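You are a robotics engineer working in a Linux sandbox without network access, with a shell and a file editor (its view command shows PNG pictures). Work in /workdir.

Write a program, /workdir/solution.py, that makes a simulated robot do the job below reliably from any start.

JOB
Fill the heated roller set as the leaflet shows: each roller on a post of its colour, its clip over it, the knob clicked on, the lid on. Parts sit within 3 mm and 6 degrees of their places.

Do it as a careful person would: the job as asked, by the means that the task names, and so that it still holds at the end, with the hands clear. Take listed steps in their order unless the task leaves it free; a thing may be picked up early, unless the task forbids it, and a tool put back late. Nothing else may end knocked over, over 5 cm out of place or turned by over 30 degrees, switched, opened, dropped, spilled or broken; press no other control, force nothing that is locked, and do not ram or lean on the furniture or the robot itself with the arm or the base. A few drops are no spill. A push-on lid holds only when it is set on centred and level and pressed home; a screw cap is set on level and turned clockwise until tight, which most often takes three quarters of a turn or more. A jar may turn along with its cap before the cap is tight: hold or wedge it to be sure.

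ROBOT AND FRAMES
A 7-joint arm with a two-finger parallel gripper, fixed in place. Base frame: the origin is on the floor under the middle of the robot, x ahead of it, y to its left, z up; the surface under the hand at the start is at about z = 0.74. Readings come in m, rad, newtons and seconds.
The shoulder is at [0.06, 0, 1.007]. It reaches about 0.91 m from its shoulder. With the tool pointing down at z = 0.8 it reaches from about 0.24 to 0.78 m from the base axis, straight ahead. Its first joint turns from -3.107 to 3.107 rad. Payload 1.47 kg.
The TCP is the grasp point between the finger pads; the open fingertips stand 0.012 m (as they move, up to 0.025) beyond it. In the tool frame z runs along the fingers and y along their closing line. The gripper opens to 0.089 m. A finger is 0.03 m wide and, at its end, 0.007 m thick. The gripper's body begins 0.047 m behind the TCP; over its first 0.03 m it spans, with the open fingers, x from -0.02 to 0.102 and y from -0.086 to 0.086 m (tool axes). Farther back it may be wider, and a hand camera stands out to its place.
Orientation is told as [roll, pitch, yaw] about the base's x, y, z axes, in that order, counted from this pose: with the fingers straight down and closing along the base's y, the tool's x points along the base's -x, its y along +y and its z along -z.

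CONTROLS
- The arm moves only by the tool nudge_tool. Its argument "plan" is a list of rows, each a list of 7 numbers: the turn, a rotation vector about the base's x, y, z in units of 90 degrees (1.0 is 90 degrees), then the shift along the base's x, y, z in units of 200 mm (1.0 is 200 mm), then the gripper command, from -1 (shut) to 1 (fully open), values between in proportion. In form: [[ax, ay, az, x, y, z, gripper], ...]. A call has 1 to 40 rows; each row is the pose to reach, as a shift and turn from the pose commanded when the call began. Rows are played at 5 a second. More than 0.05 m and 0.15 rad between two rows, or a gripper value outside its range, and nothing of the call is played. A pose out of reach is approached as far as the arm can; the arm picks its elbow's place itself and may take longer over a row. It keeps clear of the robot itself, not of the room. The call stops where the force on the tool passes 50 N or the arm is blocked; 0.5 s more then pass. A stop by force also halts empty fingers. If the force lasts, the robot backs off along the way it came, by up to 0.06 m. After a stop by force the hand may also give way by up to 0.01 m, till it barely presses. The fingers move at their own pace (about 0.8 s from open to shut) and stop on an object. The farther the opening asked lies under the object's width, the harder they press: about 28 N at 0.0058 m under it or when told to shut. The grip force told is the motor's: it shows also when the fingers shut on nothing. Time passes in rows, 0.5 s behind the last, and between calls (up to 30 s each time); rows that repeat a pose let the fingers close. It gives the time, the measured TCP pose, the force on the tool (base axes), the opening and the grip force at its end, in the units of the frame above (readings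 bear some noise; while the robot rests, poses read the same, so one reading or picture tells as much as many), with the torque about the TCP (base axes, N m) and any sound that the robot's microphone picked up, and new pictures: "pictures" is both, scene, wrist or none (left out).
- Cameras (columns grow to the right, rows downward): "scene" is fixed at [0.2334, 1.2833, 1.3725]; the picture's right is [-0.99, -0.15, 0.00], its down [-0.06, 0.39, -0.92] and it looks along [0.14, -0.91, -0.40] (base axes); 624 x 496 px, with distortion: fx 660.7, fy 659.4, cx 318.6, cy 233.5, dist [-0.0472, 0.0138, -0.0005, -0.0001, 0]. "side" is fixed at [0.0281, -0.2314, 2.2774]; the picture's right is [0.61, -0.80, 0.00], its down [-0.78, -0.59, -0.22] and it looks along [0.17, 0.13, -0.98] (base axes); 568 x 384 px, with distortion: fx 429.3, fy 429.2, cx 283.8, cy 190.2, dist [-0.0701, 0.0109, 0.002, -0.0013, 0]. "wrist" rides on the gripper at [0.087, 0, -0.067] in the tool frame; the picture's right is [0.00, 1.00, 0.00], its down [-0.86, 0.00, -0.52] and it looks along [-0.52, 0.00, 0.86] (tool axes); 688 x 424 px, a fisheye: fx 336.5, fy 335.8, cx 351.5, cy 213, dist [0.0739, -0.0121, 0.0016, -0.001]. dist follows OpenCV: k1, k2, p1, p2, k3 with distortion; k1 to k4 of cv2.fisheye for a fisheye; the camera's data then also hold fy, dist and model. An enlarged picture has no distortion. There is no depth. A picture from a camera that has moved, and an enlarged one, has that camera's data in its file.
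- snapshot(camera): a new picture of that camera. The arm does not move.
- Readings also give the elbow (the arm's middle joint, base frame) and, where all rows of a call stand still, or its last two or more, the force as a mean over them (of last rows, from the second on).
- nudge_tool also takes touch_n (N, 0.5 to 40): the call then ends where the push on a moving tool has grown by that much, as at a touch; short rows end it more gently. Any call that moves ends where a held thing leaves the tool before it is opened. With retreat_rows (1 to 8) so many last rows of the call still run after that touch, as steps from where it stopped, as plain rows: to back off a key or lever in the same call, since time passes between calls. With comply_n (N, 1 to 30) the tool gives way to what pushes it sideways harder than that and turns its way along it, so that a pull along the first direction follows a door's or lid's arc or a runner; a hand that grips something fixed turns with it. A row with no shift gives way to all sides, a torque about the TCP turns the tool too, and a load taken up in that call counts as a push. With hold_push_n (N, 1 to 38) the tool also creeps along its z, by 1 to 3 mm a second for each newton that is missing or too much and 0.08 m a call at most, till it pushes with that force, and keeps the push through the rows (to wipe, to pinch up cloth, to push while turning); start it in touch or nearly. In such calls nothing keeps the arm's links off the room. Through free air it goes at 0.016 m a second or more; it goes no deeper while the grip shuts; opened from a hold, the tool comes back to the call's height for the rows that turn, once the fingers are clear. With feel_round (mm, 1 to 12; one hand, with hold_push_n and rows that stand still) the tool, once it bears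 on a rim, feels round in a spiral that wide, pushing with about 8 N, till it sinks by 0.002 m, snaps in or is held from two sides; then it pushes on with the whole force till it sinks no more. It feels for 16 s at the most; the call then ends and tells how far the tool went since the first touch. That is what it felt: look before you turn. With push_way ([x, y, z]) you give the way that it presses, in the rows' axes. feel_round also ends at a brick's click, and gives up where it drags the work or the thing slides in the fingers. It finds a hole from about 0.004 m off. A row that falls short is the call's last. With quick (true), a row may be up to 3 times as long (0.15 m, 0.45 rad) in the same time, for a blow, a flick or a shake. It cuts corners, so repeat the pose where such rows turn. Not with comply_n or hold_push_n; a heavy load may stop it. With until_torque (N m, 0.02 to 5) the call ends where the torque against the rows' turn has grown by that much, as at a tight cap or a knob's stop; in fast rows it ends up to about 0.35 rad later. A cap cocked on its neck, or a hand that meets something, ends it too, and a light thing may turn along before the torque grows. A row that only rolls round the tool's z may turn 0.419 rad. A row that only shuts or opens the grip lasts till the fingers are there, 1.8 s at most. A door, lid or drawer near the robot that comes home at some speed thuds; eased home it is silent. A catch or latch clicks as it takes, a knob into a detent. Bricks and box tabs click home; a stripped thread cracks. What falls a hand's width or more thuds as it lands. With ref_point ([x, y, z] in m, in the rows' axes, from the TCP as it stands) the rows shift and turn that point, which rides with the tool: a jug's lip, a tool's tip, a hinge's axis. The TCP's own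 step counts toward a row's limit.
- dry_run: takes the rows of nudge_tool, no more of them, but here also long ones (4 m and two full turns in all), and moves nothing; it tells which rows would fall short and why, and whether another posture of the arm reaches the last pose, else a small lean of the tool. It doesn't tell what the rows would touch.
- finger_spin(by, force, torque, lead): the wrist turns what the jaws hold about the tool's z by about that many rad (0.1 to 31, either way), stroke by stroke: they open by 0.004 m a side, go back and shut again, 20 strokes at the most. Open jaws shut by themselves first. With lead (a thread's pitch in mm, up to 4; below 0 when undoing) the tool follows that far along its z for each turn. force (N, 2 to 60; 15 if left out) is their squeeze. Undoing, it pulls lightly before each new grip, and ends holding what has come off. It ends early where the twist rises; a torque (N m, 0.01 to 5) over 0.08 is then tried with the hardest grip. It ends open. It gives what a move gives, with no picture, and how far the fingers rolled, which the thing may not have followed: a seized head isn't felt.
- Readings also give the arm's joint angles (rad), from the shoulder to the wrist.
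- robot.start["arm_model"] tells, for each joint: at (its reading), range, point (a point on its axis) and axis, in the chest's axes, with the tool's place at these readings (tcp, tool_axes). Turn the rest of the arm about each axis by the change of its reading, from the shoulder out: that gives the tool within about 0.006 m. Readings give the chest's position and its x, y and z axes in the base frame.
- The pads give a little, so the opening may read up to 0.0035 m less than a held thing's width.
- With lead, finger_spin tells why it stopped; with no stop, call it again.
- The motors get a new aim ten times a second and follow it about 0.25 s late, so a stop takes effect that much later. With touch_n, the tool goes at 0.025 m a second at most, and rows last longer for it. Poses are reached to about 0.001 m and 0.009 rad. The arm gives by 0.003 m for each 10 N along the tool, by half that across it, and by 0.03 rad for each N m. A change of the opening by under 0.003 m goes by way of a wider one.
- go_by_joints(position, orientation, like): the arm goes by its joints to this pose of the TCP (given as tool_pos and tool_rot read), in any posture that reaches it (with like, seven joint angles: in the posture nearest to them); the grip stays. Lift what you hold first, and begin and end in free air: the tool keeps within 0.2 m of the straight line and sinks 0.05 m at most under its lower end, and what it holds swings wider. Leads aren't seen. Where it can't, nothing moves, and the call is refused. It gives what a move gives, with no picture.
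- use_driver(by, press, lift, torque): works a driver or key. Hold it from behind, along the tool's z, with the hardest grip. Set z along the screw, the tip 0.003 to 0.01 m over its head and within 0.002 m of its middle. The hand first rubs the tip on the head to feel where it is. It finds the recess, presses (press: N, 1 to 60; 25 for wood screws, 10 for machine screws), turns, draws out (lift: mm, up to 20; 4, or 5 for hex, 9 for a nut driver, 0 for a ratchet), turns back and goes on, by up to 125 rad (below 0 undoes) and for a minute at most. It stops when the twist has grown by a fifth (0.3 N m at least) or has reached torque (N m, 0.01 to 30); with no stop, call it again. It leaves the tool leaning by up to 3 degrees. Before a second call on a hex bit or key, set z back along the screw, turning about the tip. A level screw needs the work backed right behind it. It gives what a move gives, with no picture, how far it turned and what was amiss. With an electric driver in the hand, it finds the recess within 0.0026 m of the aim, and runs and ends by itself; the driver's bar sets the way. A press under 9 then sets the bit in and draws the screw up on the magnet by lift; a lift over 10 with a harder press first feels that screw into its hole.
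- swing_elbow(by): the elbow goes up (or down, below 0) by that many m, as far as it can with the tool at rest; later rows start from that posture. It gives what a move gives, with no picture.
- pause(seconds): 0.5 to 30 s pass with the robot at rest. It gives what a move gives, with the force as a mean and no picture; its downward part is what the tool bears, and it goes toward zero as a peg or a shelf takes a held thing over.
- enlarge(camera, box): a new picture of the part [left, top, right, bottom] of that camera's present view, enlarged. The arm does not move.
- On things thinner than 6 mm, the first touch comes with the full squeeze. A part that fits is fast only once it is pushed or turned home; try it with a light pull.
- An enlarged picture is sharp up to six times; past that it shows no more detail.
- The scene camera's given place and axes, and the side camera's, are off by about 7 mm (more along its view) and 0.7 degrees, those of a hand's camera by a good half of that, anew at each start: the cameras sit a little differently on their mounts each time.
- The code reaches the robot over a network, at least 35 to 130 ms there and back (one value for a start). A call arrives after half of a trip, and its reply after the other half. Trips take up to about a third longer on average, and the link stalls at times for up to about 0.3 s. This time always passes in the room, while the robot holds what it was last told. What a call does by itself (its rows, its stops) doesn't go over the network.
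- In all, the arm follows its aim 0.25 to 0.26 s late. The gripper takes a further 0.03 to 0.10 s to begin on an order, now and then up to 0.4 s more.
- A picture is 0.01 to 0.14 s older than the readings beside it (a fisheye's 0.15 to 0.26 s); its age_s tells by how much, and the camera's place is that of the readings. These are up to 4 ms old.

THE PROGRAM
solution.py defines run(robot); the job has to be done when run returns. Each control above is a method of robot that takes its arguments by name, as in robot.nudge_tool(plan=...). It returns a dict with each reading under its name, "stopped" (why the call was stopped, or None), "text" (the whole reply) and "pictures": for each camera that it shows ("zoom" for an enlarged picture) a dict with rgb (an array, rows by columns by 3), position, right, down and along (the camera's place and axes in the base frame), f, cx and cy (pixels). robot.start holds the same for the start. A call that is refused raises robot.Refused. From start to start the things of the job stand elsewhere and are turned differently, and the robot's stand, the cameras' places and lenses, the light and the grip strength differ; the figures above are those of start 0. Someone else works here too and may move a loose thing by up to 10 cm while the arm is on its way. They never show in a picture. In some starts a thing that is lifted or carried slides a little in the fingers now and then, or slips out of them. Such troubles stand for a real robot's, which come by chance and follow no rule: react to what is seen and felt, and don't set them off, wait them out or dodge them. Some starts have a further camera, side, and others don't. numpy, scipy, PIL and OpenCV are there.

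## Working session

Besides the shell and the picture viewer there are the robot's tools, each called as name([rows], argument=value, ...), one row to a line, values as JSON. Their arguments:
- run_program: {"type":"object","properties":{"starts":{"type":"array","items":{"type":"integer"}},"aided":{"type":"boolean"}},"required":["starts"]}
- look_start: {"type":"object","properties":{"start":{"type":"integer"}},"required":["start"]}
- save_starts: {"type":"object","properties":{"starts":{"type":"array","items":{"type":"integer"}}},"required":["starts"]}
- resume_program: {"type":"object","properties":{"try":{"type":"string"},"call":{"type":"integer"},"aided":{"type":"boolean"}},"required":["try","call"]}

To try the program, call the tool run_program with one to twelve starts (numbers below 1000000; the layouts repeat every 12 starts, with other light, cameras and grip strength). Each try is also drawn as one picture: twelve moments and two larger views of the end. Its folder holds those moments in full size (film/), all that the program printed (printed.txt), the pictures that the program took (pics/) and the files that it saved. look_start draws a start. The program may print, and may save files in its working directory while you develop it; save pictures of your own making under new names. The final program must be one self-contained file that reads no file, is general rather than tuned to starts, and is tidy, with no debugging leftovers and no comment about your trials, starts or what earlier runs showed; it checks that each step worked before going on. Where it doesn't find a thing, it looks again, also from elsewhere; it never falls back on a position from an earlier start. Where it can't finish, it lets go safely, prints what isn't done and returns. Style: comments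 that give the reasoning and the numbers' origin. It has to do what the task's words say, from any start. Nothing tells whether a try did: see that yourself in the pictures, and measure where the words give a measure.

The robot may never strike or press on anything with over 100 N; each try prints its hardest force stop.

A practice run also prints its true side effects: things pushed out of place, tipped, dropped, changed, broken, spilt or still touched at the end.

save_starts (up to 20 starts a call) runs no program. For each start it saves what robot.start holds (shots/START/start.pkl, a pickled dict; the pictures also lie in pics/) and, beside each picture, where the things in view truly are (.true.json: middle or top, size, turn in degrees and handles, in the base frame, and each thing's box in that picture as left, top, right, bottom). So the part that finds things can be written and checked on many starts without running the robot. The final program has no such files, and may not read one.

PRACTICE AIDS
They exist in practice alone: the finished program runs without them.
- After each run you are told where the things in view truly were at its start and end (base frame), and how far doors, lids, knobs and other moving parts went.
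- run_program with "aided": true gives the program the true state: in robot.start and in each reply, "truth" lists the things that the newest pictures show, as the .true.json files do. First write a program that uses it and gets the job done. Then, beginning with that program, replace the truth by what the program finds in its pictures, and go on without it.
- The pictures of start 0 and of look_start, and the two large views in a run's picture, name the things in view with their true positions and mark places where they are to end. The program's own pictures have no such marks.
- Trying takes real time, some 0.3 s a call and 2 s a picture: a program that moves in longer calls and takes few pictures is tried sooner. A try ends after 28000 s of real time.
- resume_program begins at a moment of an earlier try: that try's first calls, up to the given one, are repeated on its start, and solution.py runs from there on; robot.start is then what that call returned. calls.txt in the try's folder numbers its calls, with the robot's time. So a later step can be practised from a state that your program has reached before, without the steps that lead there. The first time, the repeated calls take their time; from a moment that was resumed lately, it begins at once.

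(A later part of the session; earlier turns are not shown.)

```bash
cd /workdir && cat src/d_world.py src/e_plan.py
```

```text
# ---------------------------------------------------------------- the heater

def spot_heater(view, centre, span, height, yaws):
    """Searches one view, redrawn as from above, for the heater's pattern: three rows of colour on a
    dark deck with a light rim. Gives the best pose and its score, 1 at most."""
    cell = 0.003
    ground = lattice([*(centre[:2] - span - 0.15), height], [*(centre[:2] + span + 0.15), height], cell)[:, :, 0]
    pixels = view.project(ground)
    seen = view.shows(pixels)
    maps = {c: (sample(view.map("filled" if c in COLOURS else "mask", c), pixels) * seen).astype(np.float32)
            for c in COLOURS + ("slate",)}
    maps["deck"] = np.minimum(sum(maps.values()), 1)
    maps["rim"] = (seen - maps["deck"]).astype(np.float32)
    patch = lattice([-0.15, -0.15, 0], [0.15, 0.15, 0], cell)[:, :, 0]
    best = (-1.0, None)
    for yaw in yaws:
        local = patch @ turn(yaw * UP)
        from_deck = DECK.distance(local * [1, 1, 0] + DECK.pose.p * UP)
        shapes = {c: np.any([d.distance(local) < 0.001 for d in DISCS if d.colour == c], 0) for c in COLOURS}
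        shapes["deck"] = from_deck < 0
        shapes["rim"] = (from_deck > 0.003) & (BODY.distance(local * [1, 1, 0] + BODY.pose.p * UP) < 0)
        score = 1.0
        for name, shape in shapes.items():
            share = cv2.matchTemplate(maps[name], (shape / shape.sum()).astype(np.float32), cv2.TM_CCORR)
            score = score * np.maximum(share, 0) ** (1 / 3 if name in COLOURS else 1)
        i, j = np.unravel_index(score.argmax(), score.shape)
        if score[i, j] > best[0]:
            best = (float(score[i, j]), Pose(turn(yaw * UP), ground[i + len(patch) // 2, j + len(patch) // 2]))
    return best[::-1]


def placed(pose, things):
    return [thing.at(pose @ thing.pose) for thing in things]


def calibrate(camera, heater, views):
    """The camera sits some millimetres off its told place. Seen from all sides, the heater's discs
    agree on one place only with the right correction: solve for both together."""
    own = []
    for view in views:
        pose, score = spot_heater(view, heater.p, 0.03, heater.p[2], yaw_of(heater) + np.arange(-2, 3) * 0.035)
        if score > 0.15:
            pose, support = refine(pose, DISCS, [view], (0.005, 0.003, 0.0015), LEVEL, placed(pose, POSTS))
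            if support > 0.6:
                own.append((view, pose))
    if len(own) < 3:
        return heater, np.inf
    slack = np.r_[LEVEL * [1, 1, 0.2, 1, 1, 1], [0.008] * 3, [0.012] * 3]
    for _ in range(2):
        found = []
        for view, pose in own:
            for disc in placed(pose, DISCS):
                points, planes, _ = find_outline(disc, view, 0.0012, placed(pose, POSTS))
                found.append((view, pose.into(points), planes @ view.pose.R))
        for reach in (0.2, 0.05, 0.005, 0.001, 0.001):
            A, b, left = np.diag(slack ** -2.0), np.zeros(12), []
            for view, local, planes in found:
                seen_from = view.pose.inverse() @ heater
                points, normals = seen_from.out(local), planes @ seen_from.R
                errors = (points * planes).sum(1)
                J = np.hstack([normals, np.cross(local, normals), -planes, -np.cross(points, planes)])
                weighted = J.T * edge_weights(errors, view, heater.p, reach)
                A, b = A + weighted @ J, b - weighted @ errors
                left.append(errors)
            step = np.linalg.solve(A, b)
            heater, camera.error = heater.nudged(step[:6]), camera.error.nudged(step[6:])
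        own = [(view, heater) for view, _ in own]
    return heater, float(np.median(np.abs(np.concatenate(left))))


# ---------------------------------------------------------------- the rest of the table

def find_leaflet(views, rng):
    """The leaflet leans on an easel. Its print, matched between views, gives points on its front.
    Gives a list with a block in its place, or an empty one."""
    finder, features = cv2.SIFT_create(1500), []
    for view in views:
        grey = cv2.normalize(cv2.cvtColor(view.rgb, cv2.COLOR_RGB2GRAY), None, 0, 255, cv2.NORM_MINMAX)
        keys, descriptors = finder.detectAndCompute(grey, view.map("clear"))
        if len(keys) > 2:
            features.append((view.pose.p, view.rays([key.pt for key in keys]), descriptors))
    points = [np.empty((0, 3))]
    for i, (eye_a, rays_a, descriptors_a) in enumerate(features):
        for eye_b, rays_b, descriptors_b in features[i + 1:i + 3]:
            in_plane = np.abs(unit(np.cross(rays_a, eye_b - eye_a)) @ rays_b.T) < 0.004
            likeness = unit(descriptors_a) @ unit(descriptors_b).T
            a = np.flatnonzero((likeness * in_plane).max(1) > np.maximum(likeness.max(1) - 0.01, 0.85))
            u, v = rays_a[a], rays_b[(likeness * in_plane)[a].argmax(1)]
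            normal = np.cross(u, v)
            depth = (np.cross(eye_b - eye_a, v) * normal).sum(1) / ((normal ** 2).sum(1) + 1e-9)
            points.append(eye_a + depth[:, None] * u)
    points = np.concatenate(points)
    points = points[(np.abs(points[:, 2] - TABLE - 0.2) < 0.185) & (np.linalg.norm(points[:, :2], axis=1) < 1.3)]
    best = np.zeros(len(points), bool)
    for _ in range(1500 if len(points) > 30 else 0):
        a, b, c = points[rng.choice(len(points), 3, replace=False)]
        normal = unit(np.cross(b - a, c - a))
        on_plane = np.abs((points - a) @ normal) < 0.004
        if 0.1 < abs(normal[2]) < 0.85 and on_plane.sum() > best.sum():
            best = on_plane
    points = points[best]
    if len(points) < 30:
        return []
    points = points[cKDTree(points).query(points, 8)[0][:, -1] < 0.06]
    normal = np.linalg.svd(points - points.mean(0), full_matrices=False)[2][2]
    front = Pose(axes_from(normal * np.sign(normal[2]), UP), points.mean(0))
    across = front.into(points)[:, 0]
    foot = (TABLE - front.p[2]) / front.R[2, 1]
    middle = [(across.min() + across.max()) / 2, foot + LEAFLET.half[1], -LEAFLET.half[2]]
    return [Thing("leaflet", "white", LEAFLET, front @ Pose(p=middle))]


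def find_boards(views):
    """The height of the ground in each cell of the map: the table, or a board where it looks like
    wood. Red less blue is about 0.06 of the brightness on the table and 0.34 on wood."""
    ground = lattice([*MAP_LOW + 0.0015, TABLE + BOARD], [*MAP_HIGH - 0.001, TABLE + BOARD], 4 * CELL)[:, :, 0]
    votes = np.zeros(ground.shape[:2])
    for view in views:
        pixels, smooth = view.project(ground), view.map("smooth")
        warmth = (smooth[..., 0] - smooth[..., 2]) / (view.map("grey") + 12)
        bare = sum(view.map("mask", colour) for colour in COLOURS + ("dark",)) == 0
        votes += view.shows(pixels) * sample(np.sign(warmth - 0.21) * bare, pixels)
    wood = cv2.morphologyEx((votes > 0).astype(np.uint8), cv2.MORPH_OPEN, disc(3))
    wood = cv2.morphologyEx(wood, cv2.MORPH_CLOSE, disc(8))
    return np.float32(TABLE + BOARD * np.kron(wood, np.ones((4, 4), np.uint8)))


class Table:
    """What is known of the table: the heater with its filled seats, the loose parts, the rest."""

    def __init__(self, heater, views, rng):
        self.rng = rng
        self.leaflet, self.ground = find_leaflet(views, rng), find_boards(views)
        self.loose, self.filled = [], []
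        self.move_heater(heater)
        self.take_stock(views)
        self.level_places = self._level_places()

    def _level_places(self):
        """Points 0.035 clear of a board's edge. They lie among the things that stand on the table,
        and so on the table."""
        outline = np.concatenate([t.cloud() for t in self.loose + self.assembly[:1]])[:, :2].astype(np.float32)
        hull = cv2.convexHull(outline)
        places = lattice([*outline.min(0), 0], [*outline.max(0), 0], 0.015).reshape(-1, 3)
        places = places[[cv2.pointPolygonTest(hull, p[:2].tolist(), True) > 0.04 for p in places]]
        around = np.array([self.ground[cells(places + 0.035 * heading(a))] for a in np.arange(12) * np.pi / 6])
        places[:, 2] = around[0]
        return places[np.ptp(around, axis=0) < 0.001]

    def move_heater(self, pose):
        self.heater, self.assembly = pose, placed(pose, [BODY, DECK, SHAFT] + POSTS + self.filled)

    def mark(self, seat, filled):
        self.filled = [s for s in SEATS if (filled if s is seat else s in self.filled)]
        self.move_heater(self.heater)

    def seated(self, seat):
        """The part as it would sit on this seat."""
        return seat.at(self.heater @ seat.pose)

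    def things(self):
        return self.leaflet + self.assembly + self.loose

    def others(self, thing=None):
        """All that may hide a thing, or be taken for it."""
        return [t for t in self.assembly + self.loose + placed(self.heater, DISCS) if t is not thing and t.kind != "deck"]

    def free_seats(self, part):
        """The seats for such a part that are empty and, for a clip, have their roller."""
        rollers = [tuple(seat.pose.p[:2]) for seat in self.filled]
        return [seat for seat in SEATS if seat.like(part) and seat not in self.filled
                and (seat.kind != "clip" or tuple(seat.pose.p[:2]) in rollers)]

    def missing(self, part):
        """How many such parts are unaccounted for."""
        return sum(map(part.like, SEATS)) - sum(map(part.like, self.filled + self.loose))

    def lid_is_off(self):
        """On the table or a board, the lid's handle is under 0.1 high."""
        return any(thing.kind == "lid" and thing.pose.p[2] < TABLE + 0.11 for thing in self.loose)

    def strike_off(self, views, centre, radius):
        """Forgets the loose parts that these views show to have left their places."""
        for thing in [t for t in self.loose if np.linalg.norm((t.pose.p - centre)[:2]) < radius]:
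            marked, unmarked = coverage(thing, best_views(views, thing.pose.p, 3), self.others(thing))
            if marked + unmarked > 60 and marked < unmarked:
                print("   gone", thing, np.round(thing.pose.p, 3), marked, unmarked)  #D
                self.loose.remove(thing)

    def _free_space(self, centre, radius):
        """Layer by layer, the points round a place where a loose part could be."""
        low, high = np.maximum(centre[:2] - radius, MAP_LOW), np.minimum(centre[:2] + radius, MAP_HIGH)
        floor = lattice([*low, 0], [*high, 0], 0.006).reshape(-1, 3)
        floor = floor[(np.linalg.norm((floor - centre)[:, :2], axis=1) < radius) & (np.linalg.norm(floor, axis=1) > 0.2)]
        for height in np.arange(0.008, 0.141, 0.006):
            layer = floor + (TABLE + height) * UP
            layer = layer[self.assembly[0].distance(layer) > 0.003]
            for leaflet in self.leaflet:
                local = leaflet.pose.into(layer)
                layer = layer[(local[:, 2] > 0.014) | (np.abs(local[:, 0]) > LEAFLET.half[0])]
            yield layer.astype(np.float32)

    def take_stock(self, views, centre=np.zeros(3), radius=1.05):
        """Looks in these views, round a point, for all the parts that are unaccounted for."""
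        self.strike_off(views, centre, radius - 0.05)
        grid, body = np.concatenate(list(self._free_space(centre, radius))), self.assembly[0]
        wanted = {(seat.kind, seat.colour) for seat in SEATS if self.missing(seat) > 0}
        clouds = occupied(views, sorted({colour for _, colour in wanted}), grid, self.others())
        searches = [(colour, ("roller", "clip"), clouds[colour]) for colour in COLOURS if colour in clouds]
        if ("lid", "dark") in wanted:
            searches.append(("dark", ("lid",), clouds["dark"][np.abs(clouds["dark"][:, 2] - TABLE - 0.095) < 0.018]))
        if ("knob", "dark") in wanted:
            low_down = (clouds["dark"][:, 2] < TABLE + 0.035) | (body.distance(clouds["dark"]) < 0.03)
            searches.append(("dark", ("knob",), clouds["dark"][low_down]))
        for colour, kinds, points in searches:
            for thing in sorted(explain(views, colour, kinds, points, self.others(), self.rng), key=lambda t: -t.match):
                print("   saw", thing, np.round(thing.pose.p, 4), round(np.degrees(thing.tilt())), round(thing.match, 2), self.missing(thing))  #D
                if self.missing(thing) > 0 and thing.match > 0.5 * (colour == "dark"):  # shadows rate up to 0.4
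                    self.loose.append(thing)

    def fit_heater(self, views, held=None):
        """The heater's pose by its deck and its bare discs, or None if it isn't near where it was."""
        covered = [tuple(seat.pose.p[:2]) for seat in self.filled]
        pieces = [DECK] + [mark for mark in DISCS if tuple(mark.pose.p[:2]) not in covered]
        others = [t for t in self.others() if t.kind not in ("body", "disc")] + placed(views[0].tool, [held] * bool(held))
        pose, support = refine(self.heater, pieces, views, (0.005, 0.003, 0.0015, 0.001), ON_TABLE, others)
        print("   heater", np.round(self.heater.into(pose.p)[:2] * 1e3, 2), round(wrap(yaw_of(pose) - yaw_of(self.heater)) * 1e3, 1), round(support, 2))  #D
        return pose if support > 0.6 else None


# ---------------------------------------------------------------- room for the hand

CELL = 0.001
MAP_LOW, MAP_HIGH = np.array([-0.4, -1.06]), np.array([1.12, 1.06])  # all that the arm can reach
MARGINS = (0.0015, 0.003, 0.006, 0.012)
CRAMPED = (np.inf, 2.0, 0.8, 0.1, 0.0)  # the cost of a pose, by how many of the margins it keeps
CRUISE = TABLE + 0.145  # the lowest point of hand and load on the way: 0.035 over rollers on their posts


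def cells(points):
    last = np.round((MAP_HIGH - MAP_LOW) / CELL) - 1
    return tuple(np.clip(np.rint((points[:, :2] - MAP_LOW) / CELL), 0, last).astype(int).T)


def relief_of(thing):
    """A thing's top as seen from above, once for each margin, and its window in the map."""
    if thing.relief is None:
        pieces = thing.whole()
        cloud = np.concatenate([piece.cloud() for piece in pieces])
        (i0, i1), (j0, j1) = cells(np.array([cloud.min(0) - 0.015, cloud.max(0) + 0.015]))
        top = cloud[:, 2].max()
        points = lattice([*MAP_LOW + CELL * np.array([i0, j0]), top], [*MAP_LOW + CELL * np.array([i1, j1]), top], CELL)
        heights = np.zeros(points.shape[:2], np.float32)
        points, falling = points.reshape(-1, 3), np.arange(heights.size)
        while len(falling):
            gap = np.min([piece.distance(points[falling]) for piece in pieces], 0)
            heights.flat[falling[gap < 0.0003]] = points[falling[gap < 0.0003], 2]
            points[falling, 2] -= np.maximum(gap, 0.001)
            falling = falling[(gap >= 0.0003) & (points[falling, 2] > cloud[:, 2].min())]
        layers = [cv2.dilate(heights, disc(int(margin / CELL + 0.01))) + margin for margin in MARGINS]
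        thing.relief = np.s_[i0:i1 + 1, j0:j1 + 1], np.stack(layers, -1)
    return thing.relief


class Relief:
    """The heights of all that is on the table. What is above them can also be reached from above."""

    def __init__(self, ground, things):
        self.heights = np.repeat(ground[..., None] + np.float32(MARGINS[0]), len(MARGINS), -1)
        for thing in things:
            window, layers = relief_of(thing)
            np.maximum(self.heights[window], layers, out=self.heights[window])

    def room(self, points):
        """How many of the margins these points keep."""
        return int((self.heights[cells(points)] < points[:, 2:]).all(0).sum())


@functools.lru_cache(None)
def hand_cloud(millimetres):
    """Points on the hand (tool frame) at this opening: close together on the fingers, and with
    3 mm to spare farther up, where its shape is known less well."""
    clouds = []
    for i, (centre, half) in enumerate(zip(*hand_boxes(millimetres / 1000))):
        spare, spacing = (0.0, 0.005 if i % 5 < 2 else 0.009) if i < FINGER_BOXES else (0.003, 0.013)
        cloud = Block(2 * (half + spare), spacing=spacing).cloud
        clouds.append(centre + np.unique(cloud, axis=0))
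    return np.concatenate(clouds)


def bulk(opening, held=None):
    """Points on the hand and on what it holds (tool frame)."""
    return np.concatenate([hand_cloud(round(opening * 1000))] + [p.cloud() for p in (held.whole() if held else ())])


def aloft(pose, points):
    """This pose, raised till none of the points (tool frame) is under the cruising height."""
    return pose.shifted(UP * max(CRUISE - pose.out(points)[:, 2].min(), 0))


BOWL = 0.068 * np.concatenate([np.sin(a) * heading(np.linspace(0, 6.28, int(2 + 18 * np.sin(a)))) - np.cos(a) * UP
                               for a in np.linspace(0, np.pi / 2, 5)])  # the links are about 0.1 thick


def underside(model, joints):
    """Points under the wrist and the forearm, which come low when the hand is tilted."""
    points = model.forward(joints)[1]
    centres = points[5] + np.array([0, 0.2, 0.4, 0.6])[:, None] * (points[3] - points[5])
    return (centres[:, None] + BOWL).reshape(-1, 3)


# ---------------------------------------------------------------- choosing grasps

# tool: its pose in the thing's frame. seat: None at a spot on the table. posture: the joint angles above it.
Grasp = collections.namedtuple("Grasp", "cost tool width opening posture", defaults=[None] * 4)
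Landing = collections.namedtuple("Landing", "cost pose seat posture", defaults=[None] * 3)
END_OVER_END = np.diag([-1.0, 1.0, -1.0])  # leaves a clip's gap where it is
STEEPEST = np.radians(77)  # the most that the hand is tilted
LET_GO = 0.005  # how much wider than a part the fingers open between its neighbours on the heater
REGRASP = 3.0  # the cost of setting a part down to take it anew


def awkwardness(R):
    """Tilting costs, and more so with the camera underneath, where it sees little."""
    return np.arccos(np.clip(-R[2, 2], -1, 1)) ** 2 + max(-R[2, 0], 0)


def side_grasps(thing):
    """For each turn of the hand with the pads on the thing's sides: its cost, the width, and the
    tool's poses (thing's frame) at several depths, with their own costs."""
    length, up = thing.shape.length, thing.pose.R[2]
    spins = np.arange(4) * np.pi / 2 if thing.kind == "lid" else np.arange(24) * np.pi / 12
    if thing.kind != "lid" and thing.tilt() > 0.1:
        spins = np.r_[spins, np.arctan2(up[1], up[0]) + np.array([0, np.pi])]  # closing line level
    axis = np.arange(-length / 2, length / 2, 0.001)[:, None] * UP
    for lean in np.radians(np.arange(-165, 181, 15)):
        depths = []
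        for along in (0.3, 0.17, 0.04, -0.04, -0.17, -0.3):
            for past in (0.012, 0.007, 0.003, -0.001):
                tip = Pose(tool_axes(0, lean), along * length * UP).nudged([0, 0, past, 0, 0, 0])
                x, _, z = tip.into(axis).T
                contact = 0.001 * ((np.abs(x) < 0.0135) & (np.abs(z + 0.02) < 0.0175)).sum()
                end = np.sign(along)
                to_spare = (end * tip.out([[0.016, 0, 0], [-0.016, 0, 0]])[:, 2]).min() + length / 2
                if contact >= 0.007 and end * np.cos(lean) > -0.01 and to_spare > 0.0035:
                    depths.append((max(1 - contact / 0.021, 0) + 0.1 * (0.3 - abs(along)), tip))
        if thing.kind == "knob" and np.isclose(abs(np.cos(lean)), 0.5):
            # To turn it over: only so do the pads' corners clear the table both as it stands and as it lies.
            depths.append((0.8, Pose(tool_axes(0, lean), 0.022 * np.cos(lean) * UP).nudged([0, 0, 0.0055, 0, 0, 0])))
        depths.sort(key=lambda depth: depth[0])
        for spin in spins if depths else ():
            askew = np.arccos(abs(dict(clip=np.sin(spin), lid=np.cos(spin)).get(thing.kind, 1)))
            if thing.kind == "clip" and askew > 1.06:  # a pad would slip into the gap
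                continue
            width = 2 * thing.shape.half[0 if askew > 1.5 else 1]
            yield 1.5 * askew, width, Pose(turn(spin * UP)), depths


def end_grasps(thing):
    """The same with the pads on the two ends of a lying part, to get it out of a tight place."""
    if thing.tilt() < 1.2:
        return
    for end in (UP, -UP):
        R = axes_from([-1, 0, 0], end)
        depths = [(50 * (0.009 - past + abs(aside)), Pose(R, R @ [aside, 0, past]))
                  for aside in (0, 0.008, -0.008) for past in (0.009, 0.003)]
        for lean in np.radians(np.arange(-45, 46, 15)):
            yield 2.0, thing.shape.length, Pose(turn((np.arctan2(*thing.pose.R[2, 1::-1]) + lean) * UP)), depths


class Planner:
    """Chooses how to take a part and where to bring it, for the table as it is now."""

    def __init__(self, arm, table, without=None):
        self.model, self.joints, self.table = arm.model, arm.joints, table
        self.relief = Relief(table.ground, [thing for thing in table.things() if thing is not without])

    def spots(self):
        """Places on the table to set a part down on, the roomiest first."""
        free = (self.relief.heights[::4, ::4, 0] < TABLE + BOARD + 0.004).astype(np.uint8)
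        space = 4 * CELL * cv2.distanceTransform(free, cv2.DIST_L2, 5)
        places = self.table.level_places
        i, j = cells(places)
        away = np.linalg.norm((places - self.model.shoulder)[:, :2], axis=1)
        merit = np.minimum(space[i // 4, j // 4], 0.14) - 0.3 * np.abs(away - 0.48)
        spots = []
        for n in np.argsort(-merit):
            if 0.28 < away[n] < 0.67 and all(np.linalg.norm(places[n] - spot) > 0.07 for spot in spots):
                spots.append(places[n])
            if len(spots) == 6:
                break
        return spots

    def rate(self, pose, opening, held, joints):
        """What a tool pose costs for want of room and in travel from these joint angles, and its posture."""
        hand = bulk(opening)
        cost = CRAMPED[self.relief.room(pose.out(hand))]
        low = self.model.solve(pose) if cost < np.inf else None
        high = None if low is None else self.model.solve(aloft(pose, bulk(opening, held)), low)
        if high is None or self.relief.room(underside(self.model, low)) < 3:
            return np.inf, None
        return cost + 0.04 * np.abs(high - joints).max() + 0.5 * max(abs(high[6]) - 2.5, 0), high

    def cheapest(self, landings, held, opening, joints, limit):
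        best, tool = Landing(limit), held.pose.inverse()
        rated = [(landing.cost + awkwardness(landing.pose.R @ tool.R), landing) for landing in landings
                 if -(landing.pose.R @ tool.R)[2, 2] > np.cos(STEEPEST)]
        for cost, landing in sorted(rated, key=lambda pair: pair[0]):
            if cost >= best.cost:
                break
            if landing.seat is None:
                footprint = held.at(landing.pose.shifted(0.012 * UP)).whole()[-1].cloud()
                if self.relief.room(footprint) < len(MARGINS):
                    continue
            more, posture = self.rate(landing.pose @ tool, opening, held, joints)
            if cost + more < best.cost:
                best = landing._replace(cost=cost + more, posture=posture)
        return best if best.pose else None

    def on_heater(self, held):
        """The poses in which a held part is on one of its free seats."""
        closing = held.pose.R[1]
        if abs(closing[2]) > 0.5 or held.kind == "clip" and abs(closing[0]) < np.cos(0.56):
            return []
        yaws = dict(clip=[0.0], lid=[0.0, np.pi]).get(held.kind, np.arange(16) * np.pi / 8)
        if held.kind in ("roller", "knob"):
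            yaws = yaws - np.arctan2(closing[1], closing[0])
        ends = [np.eye(3)] if held.colour == "dark" else [np.eye(3), END_OVER_END]
        return [Landing(0.1 * (seat.pose.p[0] != 0), self.table.heater @ seat.pose @ Pose(end @ turn(yaw * UP)), seat)
                for seat in self.table.free_seats(held) for yaw in yaws for end in ends]

    def on_table(self, held):
        """The poses in which it rests at a free spot: on end if the hand can tilt so far, else lying."""
        rests = [(REGRASP, np.eye(3))] + [(REGRASP, END_OVER_END)] * (held.colour != "dark")
        if held.kind == "clip":  # it lies still only with its gap upward
            rests.append((2.4 * REGRASP, axes_from([0, -1, 0], UP).T))
        if held.kind != "lid":
            rests.append((3.5 * REGRASP, axes_from(-held.pose.R[2] * [1, 1, 0] + [1e-6, 0, 0], UP).T))
        for cost, R in rests:
            height = -held.at(Pose(R)).whole()[-1].cloud()[:, 2].min()
            for n, spot in enumerate(self.spots):
                for yaw in np.arange(12) * np.pi / 6:
                    yield Landing(cost + 0.1 * n, Pose(turn(yaw * UP) @ R, spot + height * UP))

    def landing(self, held, width, joints=None, limit=np.inf, seats=True):
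        """Where to bring a part that is held so (tool frame): a seat, or a spot for a new grasp."""
        joints = self.joints if joints is None else joints
        best = self.cheapest(self.on_heater(held), held, width + LET_GO, joints, limit) if seats else None
        limit = best.cost if best else limit
        if limit > REGRASP:
            best = self.cheapest(self.on_table(held), held, min(width + 0.016, OPEN), joints, limit) or best
        return best

    def grasp(self, thing, shunned=(), seats=True):
        """The grasp that costs least together with its landing, or None. `shunned` are turns of the
        hand that have failed on this part."""
        options = []
        for cost, width, spin, depths in itertools.chain(side_grasps(thing), end_grasps(thing)):
            R = thing.pose.R @ spin.R @ depths[0][1].R
            if -R[2, 2] > np.cos(STEEPEST) and abs(R[2, 1]) < 0.45:
                cost += awkwardness(R) + sum(1.5 * (np.linalg.norm(R - old) < 0.6) for old in shunned)
                options.append((cost, width, spin, depths))
        best, weighed = Grasp(np.inf), 0
        for cost, width, spin, depths in sorted(options, key=lambda option: option[0]):
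            if cost >= best.cost or best.tool and weighed > 60:
                break
            fits = []
            for (shallow, tip), gap in itertools.product(depths, (0.016, 0.008)):
                if not fits or shallow + CRAMPED[3] < min(fits)[0]:
                    tool, opening = (spin @ tip).nudged([0, 0, -fingertip(width), 0, 0, 0]), min(width + gap, OPEN)
                    reaching = bulk(opening) + (fingertip(width) - fingertip(opening)) * UP
                    room = self.relief.room((thing.pose @ tool).out(reaching))
                    fits += [(shallow + CRAMPED[room], len(fits), shallow, tool, opening)] * (room > 0)
            if not fits or cost + min(fits)[0] >= best.cost:
                continue
            _, _, shallow, tool, opening = min(fits)
            held = thing.at(tool.inverse())
            more, posture = self.rate(thing.pose @ tool, opening, held, self.joints)
            cost += shallow + more
            if cost < best.cost:
                weighed += 1
                landing = self.landing(held, width, posture, best.cost - cost, seats)
                if landing:
                    best = Grasp(cost + landing.cost, tool, width, opening, posture)
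        return best if best.tool else None

    def route(self, goal, points):
        """Postures to pass on the way to `goal`, so that these points (tool frame) stay clear: none,
        one that keeps the way from sagging, or ones with the hand drawn in and up."""
        start = self.joints
        middle = (start + goal) / 2
        level = self.model.solve(aloft(self.model.forward(middle)[0], points), middle)
        drawn_in = [np.r_[joints[0], -0.3, 0, 1.85, 0, 1.6, joints[6]] for joints in (start, goal)]
        for vias in ([], [middle if level is None else level], [(sum(drawn_in) / 2 + middle) / 2], drawn_in[:1], drawn_in[1:]):
            stops = [start, *vias, goal]
            postures = [a + (b - a) * s for a, b in zip(stops, stops[1:]) for s in np.linspace(0.06, 0.94, 14)]
            clouds = (self.model.forward(joints)[0].out(points) for joints in postures)
            if all(cloud[:, 2].min() > CRUISE - 0.018 and self.relief.room(cloud) == len(MARGINS) for cloud in clouds):
                return vias
        return drawn_in
```

```bash
cd /workdir && cat src/f_arm.py; ls runs/027_start33 runs/027_start33/film; cat show.sh ev.sh ln.sh; cat calls.py
```

```text
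# ---------------------------------------------------------------- the arm

GAZE_LEAN = 0.43  # a line of sight this far off the fingers' direction passes well clear of them
GAZE = np.array([-np.sin(GAZE_LEAN), 0, np.cos(GAZE_LEAN)])


class Dropped(Exception):
    """The held part has left the fingers."""


class Arm:
    """Moves the hand and takes its pictures."""

    def __init__(self, robot):
        self.robot, self.reply = robot, robot.start
        self.model = Kinematics(robot.start)
        self.aim, self.opening = self.tool, OPEN
        self.held = None  # what is in the hand, in the tool's frame
        self.sounds, self.at_rest = "", True
        self.lens = robot.start["pictures"]["wrist"]
        self.camera = Camera(self.lens, self.tool)

    @property
    def tool(self):
        return Pose(Rotation.from_euler("xyz", self.reply["tool_rot"]).as_matrix() @ TOOL_ZERO, self.reply["tool_pos"])

    @property
    def joints(self):
        return np.array(self.reply["joint angles"])

    @property
    def width(self):
        return self.reply["grip_width"]

    @property
    def clicked(self):
        """The knob snaps as it takes hold, and pops if it comes off again."""
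        return self.sounds.rfind("snap") > self.sounds.rfind("pop")

    def _take_in(self, reply, aim):
        """Notes a move's outcome. Without an aim, or after a stop, the next move counts from where the tool is."""
        self.reply, self.at_rest = reply, False
        self.aim = self.tool if aim is None or reply["stopped"] else aim
        self.sounds += str(reply.get("heard") or "")
        if self.held and (self.width < 0.006 or "left the tool" in str(reply["stopped"])):
            raise Dropped

    def move(self, *poses, opening=None, speed=0.2, hold=0, **guards):
        """Goes through the poses in straight lines. False if something stopped it."""
        self.opening = self.opening if opening is None else float(np.clip(opening, 0, OPEN))
        path = [self.aim]
        for pose in poses:
            start = path[-1]
            shift, twist = pose.p - start.p, rotvec_of(pose.R @ start.R.T)
            count = int(max(np.linalg.norm(shift) / (0.2 * speed), np.linalg.norm(twist) / 0.14)) + 1
            path += [Pose(turn(twist * s) @ start.R, start.p + shift * s) for s in np.arange(1, count + 1) / count]
        path = (path[1:] or path) + path[-1:] * hold
        for first in range(0, len(path), 40):
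            stretch = path[first:first + 40]
            plan = [np.r_[rotvec_of(pose.R @ self.aim.R.T) / (np.pi / 2), (pose.p - self.aim.p) / 0.2,
                          2 * self.opening / OPEN - 1].tolist() for pose in stretch]
            reply = self.robot.nudge_tool(plan=plan, **guards)
            arrived = not reply["stopped"] and "out of reach" not in reply["text"]
            self._take_in(reply, stretch[-1] if arrived and "hold_push_n" not in guards else None)
            if not arrived:
                return False
        return True

    def swing(self, pose, goal):
        """Turns all joints evenly to `goal`, the posture for this pose, in hops that are nearly straight."""
        start = self.joints
        hops = int(np.abs((goal - start) / [1.0, 1.2, 2.0, 1.5, 1.5, 1.5, 3.2]).max()) + 1
        for hop in range(hops):
            postures = [start + (goal - start) * (hop + s) / hops for s in np.linspace(0.125, 1, 8)]
            poses = [self.model.forward(joints)[0] for joints in postures]
            if hop == hops - 1:
                poses[-1] = pose
            if not self._go_by_joints(poses[-1], postures[-1]):
                if not self.move(*poses) or np.abs(self.joints - postures[-1]).max() > 0.15:
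                    self._go_by_joints(poses[-1], postures[-1])
        self.rest()
        return near(self.tool, pose, 0.01, 0.05)

    def _go_by_joints(self, pose, joints):
        try:
            reply = self.robot.go_by_joints(
                position=pose.p.tolist(), like=joints.tolist(),
                orientation=Rotation.from_matrix(pose.R @ TOOL_ZERO).as_euler("xyz").tolist())
        except self.robot.Refused:
            return False
        self._take_in(reply, pose)
        return True

    def rest(self):
        """The arm lags by 0.25 s and then creeps in, and a picture is up to 0.26 s old."""
        if not self.at_rest:
            self._take_in(self.robot.pause(seconds=0.8), self.aim)
            self.at_rest = True

    def overview(self):
        self.rest()
        return View(self.robot.snapshot(camera="wrist")["pictures"]["wrist"], self.camera, self.width)

    def close_up(self, points):
        """An enlarged picture of a square that takes in these points, as far as they are in view."""
        self.rest()
        plain = View(self.lens, self.camera, self.width)
        plain.given = self.tool @ self.camera.mount
        size = np.array([plain.width, plain.height])
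        pixels = np.clip(plain.project(points), 0, size)
        half = int(np.clip(np.ptp(pixels, axis=0).max() / 2, 60, plain.height // 2))
        middle = np.clip((pixels.min(0) + pixels.max(0)) / 2, half, size - half).astype(int)
        reply = self.robot.enlarge(camera="wrist", box=np.r_[middle - half, middle + half].tolist())
        return View(reply["pictures"]["zoom"], self.camera, self.width)

    def viewpoint(self, point, distance, yaw, lean):
        """The tool's pose from which the camera sees a point at this distance."""
        R = tool_axes(yaw, lean)
        return Pose(R, point - R @ (self.camera.mount.p + distance * GAZE))
runs/027_start33:
calls.txt
film
film.png
log.pkl
pics
printed.txt
solution.py

runs/027_start33/film:
00_0s.png
01_18s.png
02_37s.png
03_65s.png
04_101s.png
05_122s.png
06_154s.png
07_184s.png
08_217s.png
09_260s.png
10_306s.png
11_353s.png
#!/bin/bash
grep -v '^ *$' runs/$1/printed.txt | grep -v '^[a-z_ ]*[a-z]:\|^joints allow\|^stopped in\|^the tool went' | sed 's/| F.*\] w /w /; s/np.float64//g; s/array//g; s/stopped in row \([0-9]*\): the force on the tool changed.*/TOUCH/' | cut -c1-${2:-170}
#!/bin/bash
# main events of a run
./show.sh $1 ${2:-110} | grep -E "PICK|DROP|SEARCH|AGAIN|STRAIGHT|ANYHOW|NO GRASP|inspected.*False|felt|anew|Stopped|done|Error|lid seen|gone|real" | sed 's/ w 0.*//'
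#!/bin/bash
# lines of a run between two call numbers
./show.sh $1 ${4:-130} | awk -v a=$2 -v b=$3 '/^[0-9]+ /{n=$1} n>=a && n<=b'
import sys,logs
for a in sys.argv[1:]:
    run,ns=a.split(':'); L=logs.load(f'/workdir/runs/{run}/log.pkl'); want=set()
    for x in ns.split(','):
        x=list(map(int,x.split('-'))); want|=set(range(x[0],x[-1]+1))
    for n,name,kw,r,dt in L:
        if n in want and name!='note': print(n,name[:6],*[r[k] for k in ('refused','time','tool_pos','tool_rot','wrist_force','mean force','grip_width','finger_force','the tool went since the first touch','heard') if k in r],(r.get('stopped') or '')[8:50])
```

View /workdir/runs/027_start33/film.png

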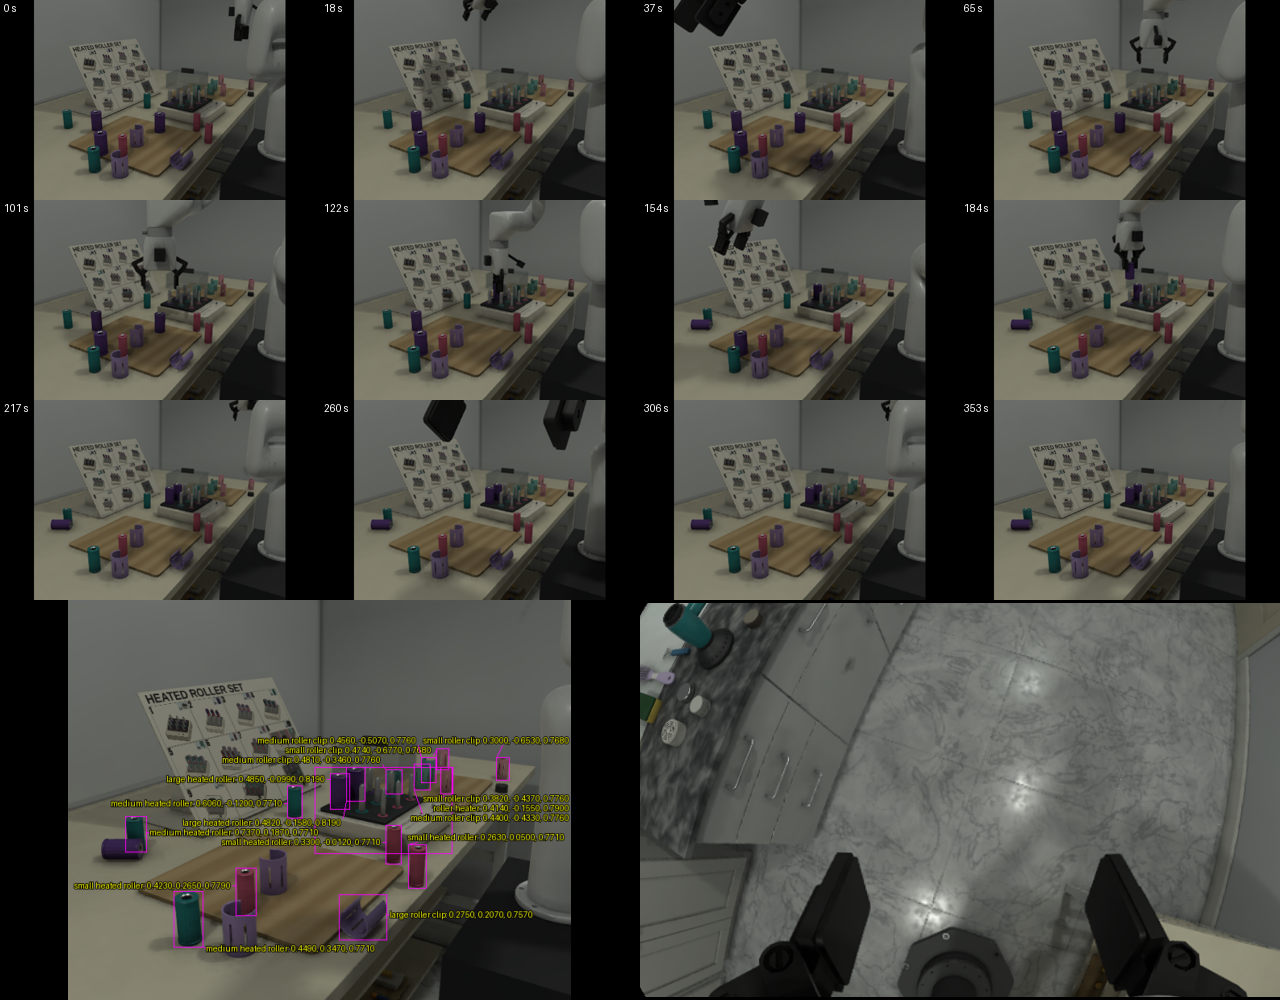

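```bash
cd /workdir && ./ln.sh 027_start33 40 210 | head -70; python calls.py 027_start33:78-88
```

```text
40 43.4 heater 0.665020227432251 w 0.0888 
57 81.3 calibrated 0.0001 [ 0.4314 -0.1562  0.7878] -92.79 w 0.0888 
   saw purple roller [0.4258 0.0711 0.7786] 0 0.9 3
   saw purple clip [0.2758 0.2053 0.7612] 89 0.88 3
   saw purple roller [0.6146 0.1685 0.7791] 0 0.85 2
   saw purple roller [0.4865 0.2824 0.7797] 0 0.83 1
   saw purple clip [0.4347 0.188  0.7777] 0 0.65 2
   saw purple clip [0.3842 0.3255 0.7707] 0 0.5 1
   saw teal roller [0.7244 0.1976 0.772 ] 0 0.89 3
   saw teal roller [ 0.6066 -0.1207  0.7724] 0 0.88 2
   saw teal roller [0.45   0.3463 0.7713] 0 0.82 1
   saw teal clip [ 0.4558 -0.5107  0.7775] 0 0.76 3
   saw teal clip [ 0.4792 -0.3452  0.7778] 0 0.75 2
   saw teal clip [ 0.4436 -0.4357  0.7783] 0 0.73 1
   saw pink roller [0.2639 0.0491 0.7728] 0 0.95 3
   saw pink roller [0.4235 0.2643 0.7809] 0 0.91 2
   saw pink roller [ 0.331  -0.0133  0.7727] 0 0.87 1
   saw pink clip [ 0.4758 -0.6804  0.7697] 0 0.82 3
   saw pink clip [ 0.2992 -0.6557  0.7705] 0 0.77 2
   saw pink clip [ 0.3847 -0.4367  0.7792] 0 0.65 1
   saw lid [ 0.5978 -0.4883  0.8389] 0 0.72 1
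   saw knob [ 0.2714 -0.5312  0.7484] 0 0.78 1
   saw knob [ 0.4928 -0.1889  0.7883] 9 0.37 0
57 81.3 PICK purple roller [0.426 0.071 0.779] tilt 0 hand 0 cost 0.21 0.052 w 0.0888 
62 107.4 look [-0.4  0.3 -0.4] [ 0.  0. -0.] 0.92 w 0.0519 
63 109.8 down [-0.  -0.4 -0.6] w 0.0519 
64 111.1 shut [-0.  -0.4 -0.4] 0.036 w 0.0361 
65 112.9 landing ((0.04), (0.0), ([ 0.482, -0.159,  0.819])) w 0.0361 
   heater [ 0.48 -0.07] 0.0 1.0
69 116.9 in hand [-0.9 -0.9 -0.5] [-0.1 -0.4  0. ] 0.98 w 0.0361 
70 122.2 lowered [ 0.3 -0.3 -0.1]  w 0.0361 
   heater [-0.11 -0.09] -0.1 1.0
77 131.4 inspected purple roller 0.0 True w 0.0886 
77 131.4 PICK purple roller [0.615 0.168 0.779] tilt 0 hand 0 cost 0.34 0.052 w 0.0886 
82 142.4 look [-0.3 -0.2 -0.8] [-0. -0. -0.] 0.92 w 0.0515 
83 144.8 down [-0.6  0.4  0.9] w 0.0515 
84 146.5 shut [-0.6  0.4  1.1] 0.036 w 0.0351 
85 149.0 DROPPED [0.613 0.167 0.949] thud w 0.0001 stopped in row 5: the held thing left the tool; the commanded pose is now the m
86 150.2 SEARCH [0.613  0.1672 0.9486] w 0.0405 
99 165.1 PICK purple roller [0.486 0.282 0.78 ] tilt 0 hand 0 cost 0.35 0.052 w 0.0889 
104 175.4 look [-0.4  0.  -1.9] [-0. -0. -0.] 0.89 w 0.0519 
105 177.8 down [ 0.4 -0.3  0.7] w 0.0519 
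106 179.1 shut [ 0.3 -0.4  0.8] 0.036 w 0.0358 
107 180.7 landing ((0.23), (-0.06), ([ 0.485, -0.099,  0.819])) w 0.0358 
   heater [-0.12  0.36] 0.1 1.0
111 184.0 in hand [ 0.1 -1.1 -1.1] [-0.  -0.4 -0. ] 0.94 w 0.0358 
112 189.5 lowered [ 0.4  0.9 -0. ] thud w 0.0358 TOUCH
   heater [ 0.2  -0.06] -0.4 1.0
119 198.4 inspected purple roller -0.06 True w 0.0886 
   heater [0.15 0.05] -0.6 1.0
   heater [0.03 0.04] 0.1 0.97
125 206.4 inspected purple roller 0.06 False w 0.0886 
125 206.4 SEARCH None w 0.0886 
165 254.8 SEARCH None w 0.0886 
205 301.2 SEARCH None w 0.0886 
Stopped: a purple roller wasn't found
Not done: purple roller (1), purple clip (3), teal roller (3), teal clip (3), pink roller (3), pink clip (3), knob (1), lid (1)
real 317.35376167297363                                                                                                           
78 go_by_ 136.4 [0.6143, 0.1696, 0.9078] [0.003, 0.002, 1.302] [0.5, -0.1, 0.0] 0.0886 0.1 
79 pause 137.9 [0.6148, 0.1687, 0.9077] [0.002, 0.0, 1.299] [0.3, -0.1, 0.4] [-0.15, -0.1, 0.0] 0.0886 0.2 
80 nudge_ 140.9 [0.6131, 0.1687, 0.8474] [0.003, 0.002, 1.299] [0.0, -0.5, 0.2] 0.0515 0.0 
81 pause 142.4 [0.6133, 0.1689, 0.8478] [0.002, 0.0, 1.299] [-0.4, 0.4, 1.4] [0.08, 0.12, 0.06] 0.0515 0.1 
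82 enlarg 
83 nudge_ 144.8 [0.6137, 0.1687, 0.8104] [0.002, 0.0, 1.299] [-0.1, -0.2, -0.1] 0.0515 0.1 
84 nudge_ 146.5 [0.6137, 0.1687, 0.8106] [0.002, 0.0, 1.299] [0.5, 0.0, 0.0] [-0.03, 0.23, -0.08] 0.0351 27.7 
85 nudge_ 149.0 [0.613, 0.1672, 0.9486] [-0.002, -0.002, 1.299] [-0.2, 0.5, -0.3] 0.0001 20.2 thud in row 5: the held thing left the tool; th
86 nudge_ 150.2 [0.6131, 0.1672, 0.9486] [-0.002, -0.002, 1.299] [0.3, 1.3, 0.6] [0.1, -0.06, -0.3] 0.0405 0.0 
87 nudge_ 151.5 [0.613, 0.1672, 0.9486] [-0.002, -0.002, 1.299] [0.0, -0.2, -0.2] [-0.19, -0.19, -0.07] 0.0889 0.1 
88 go_by_ 154.3 [0.5102, 0.2716, 1.0414] [-0.004, 0.452, -2.848] [0.5, -0.4, -0.2] 0.0889 0.1 
```

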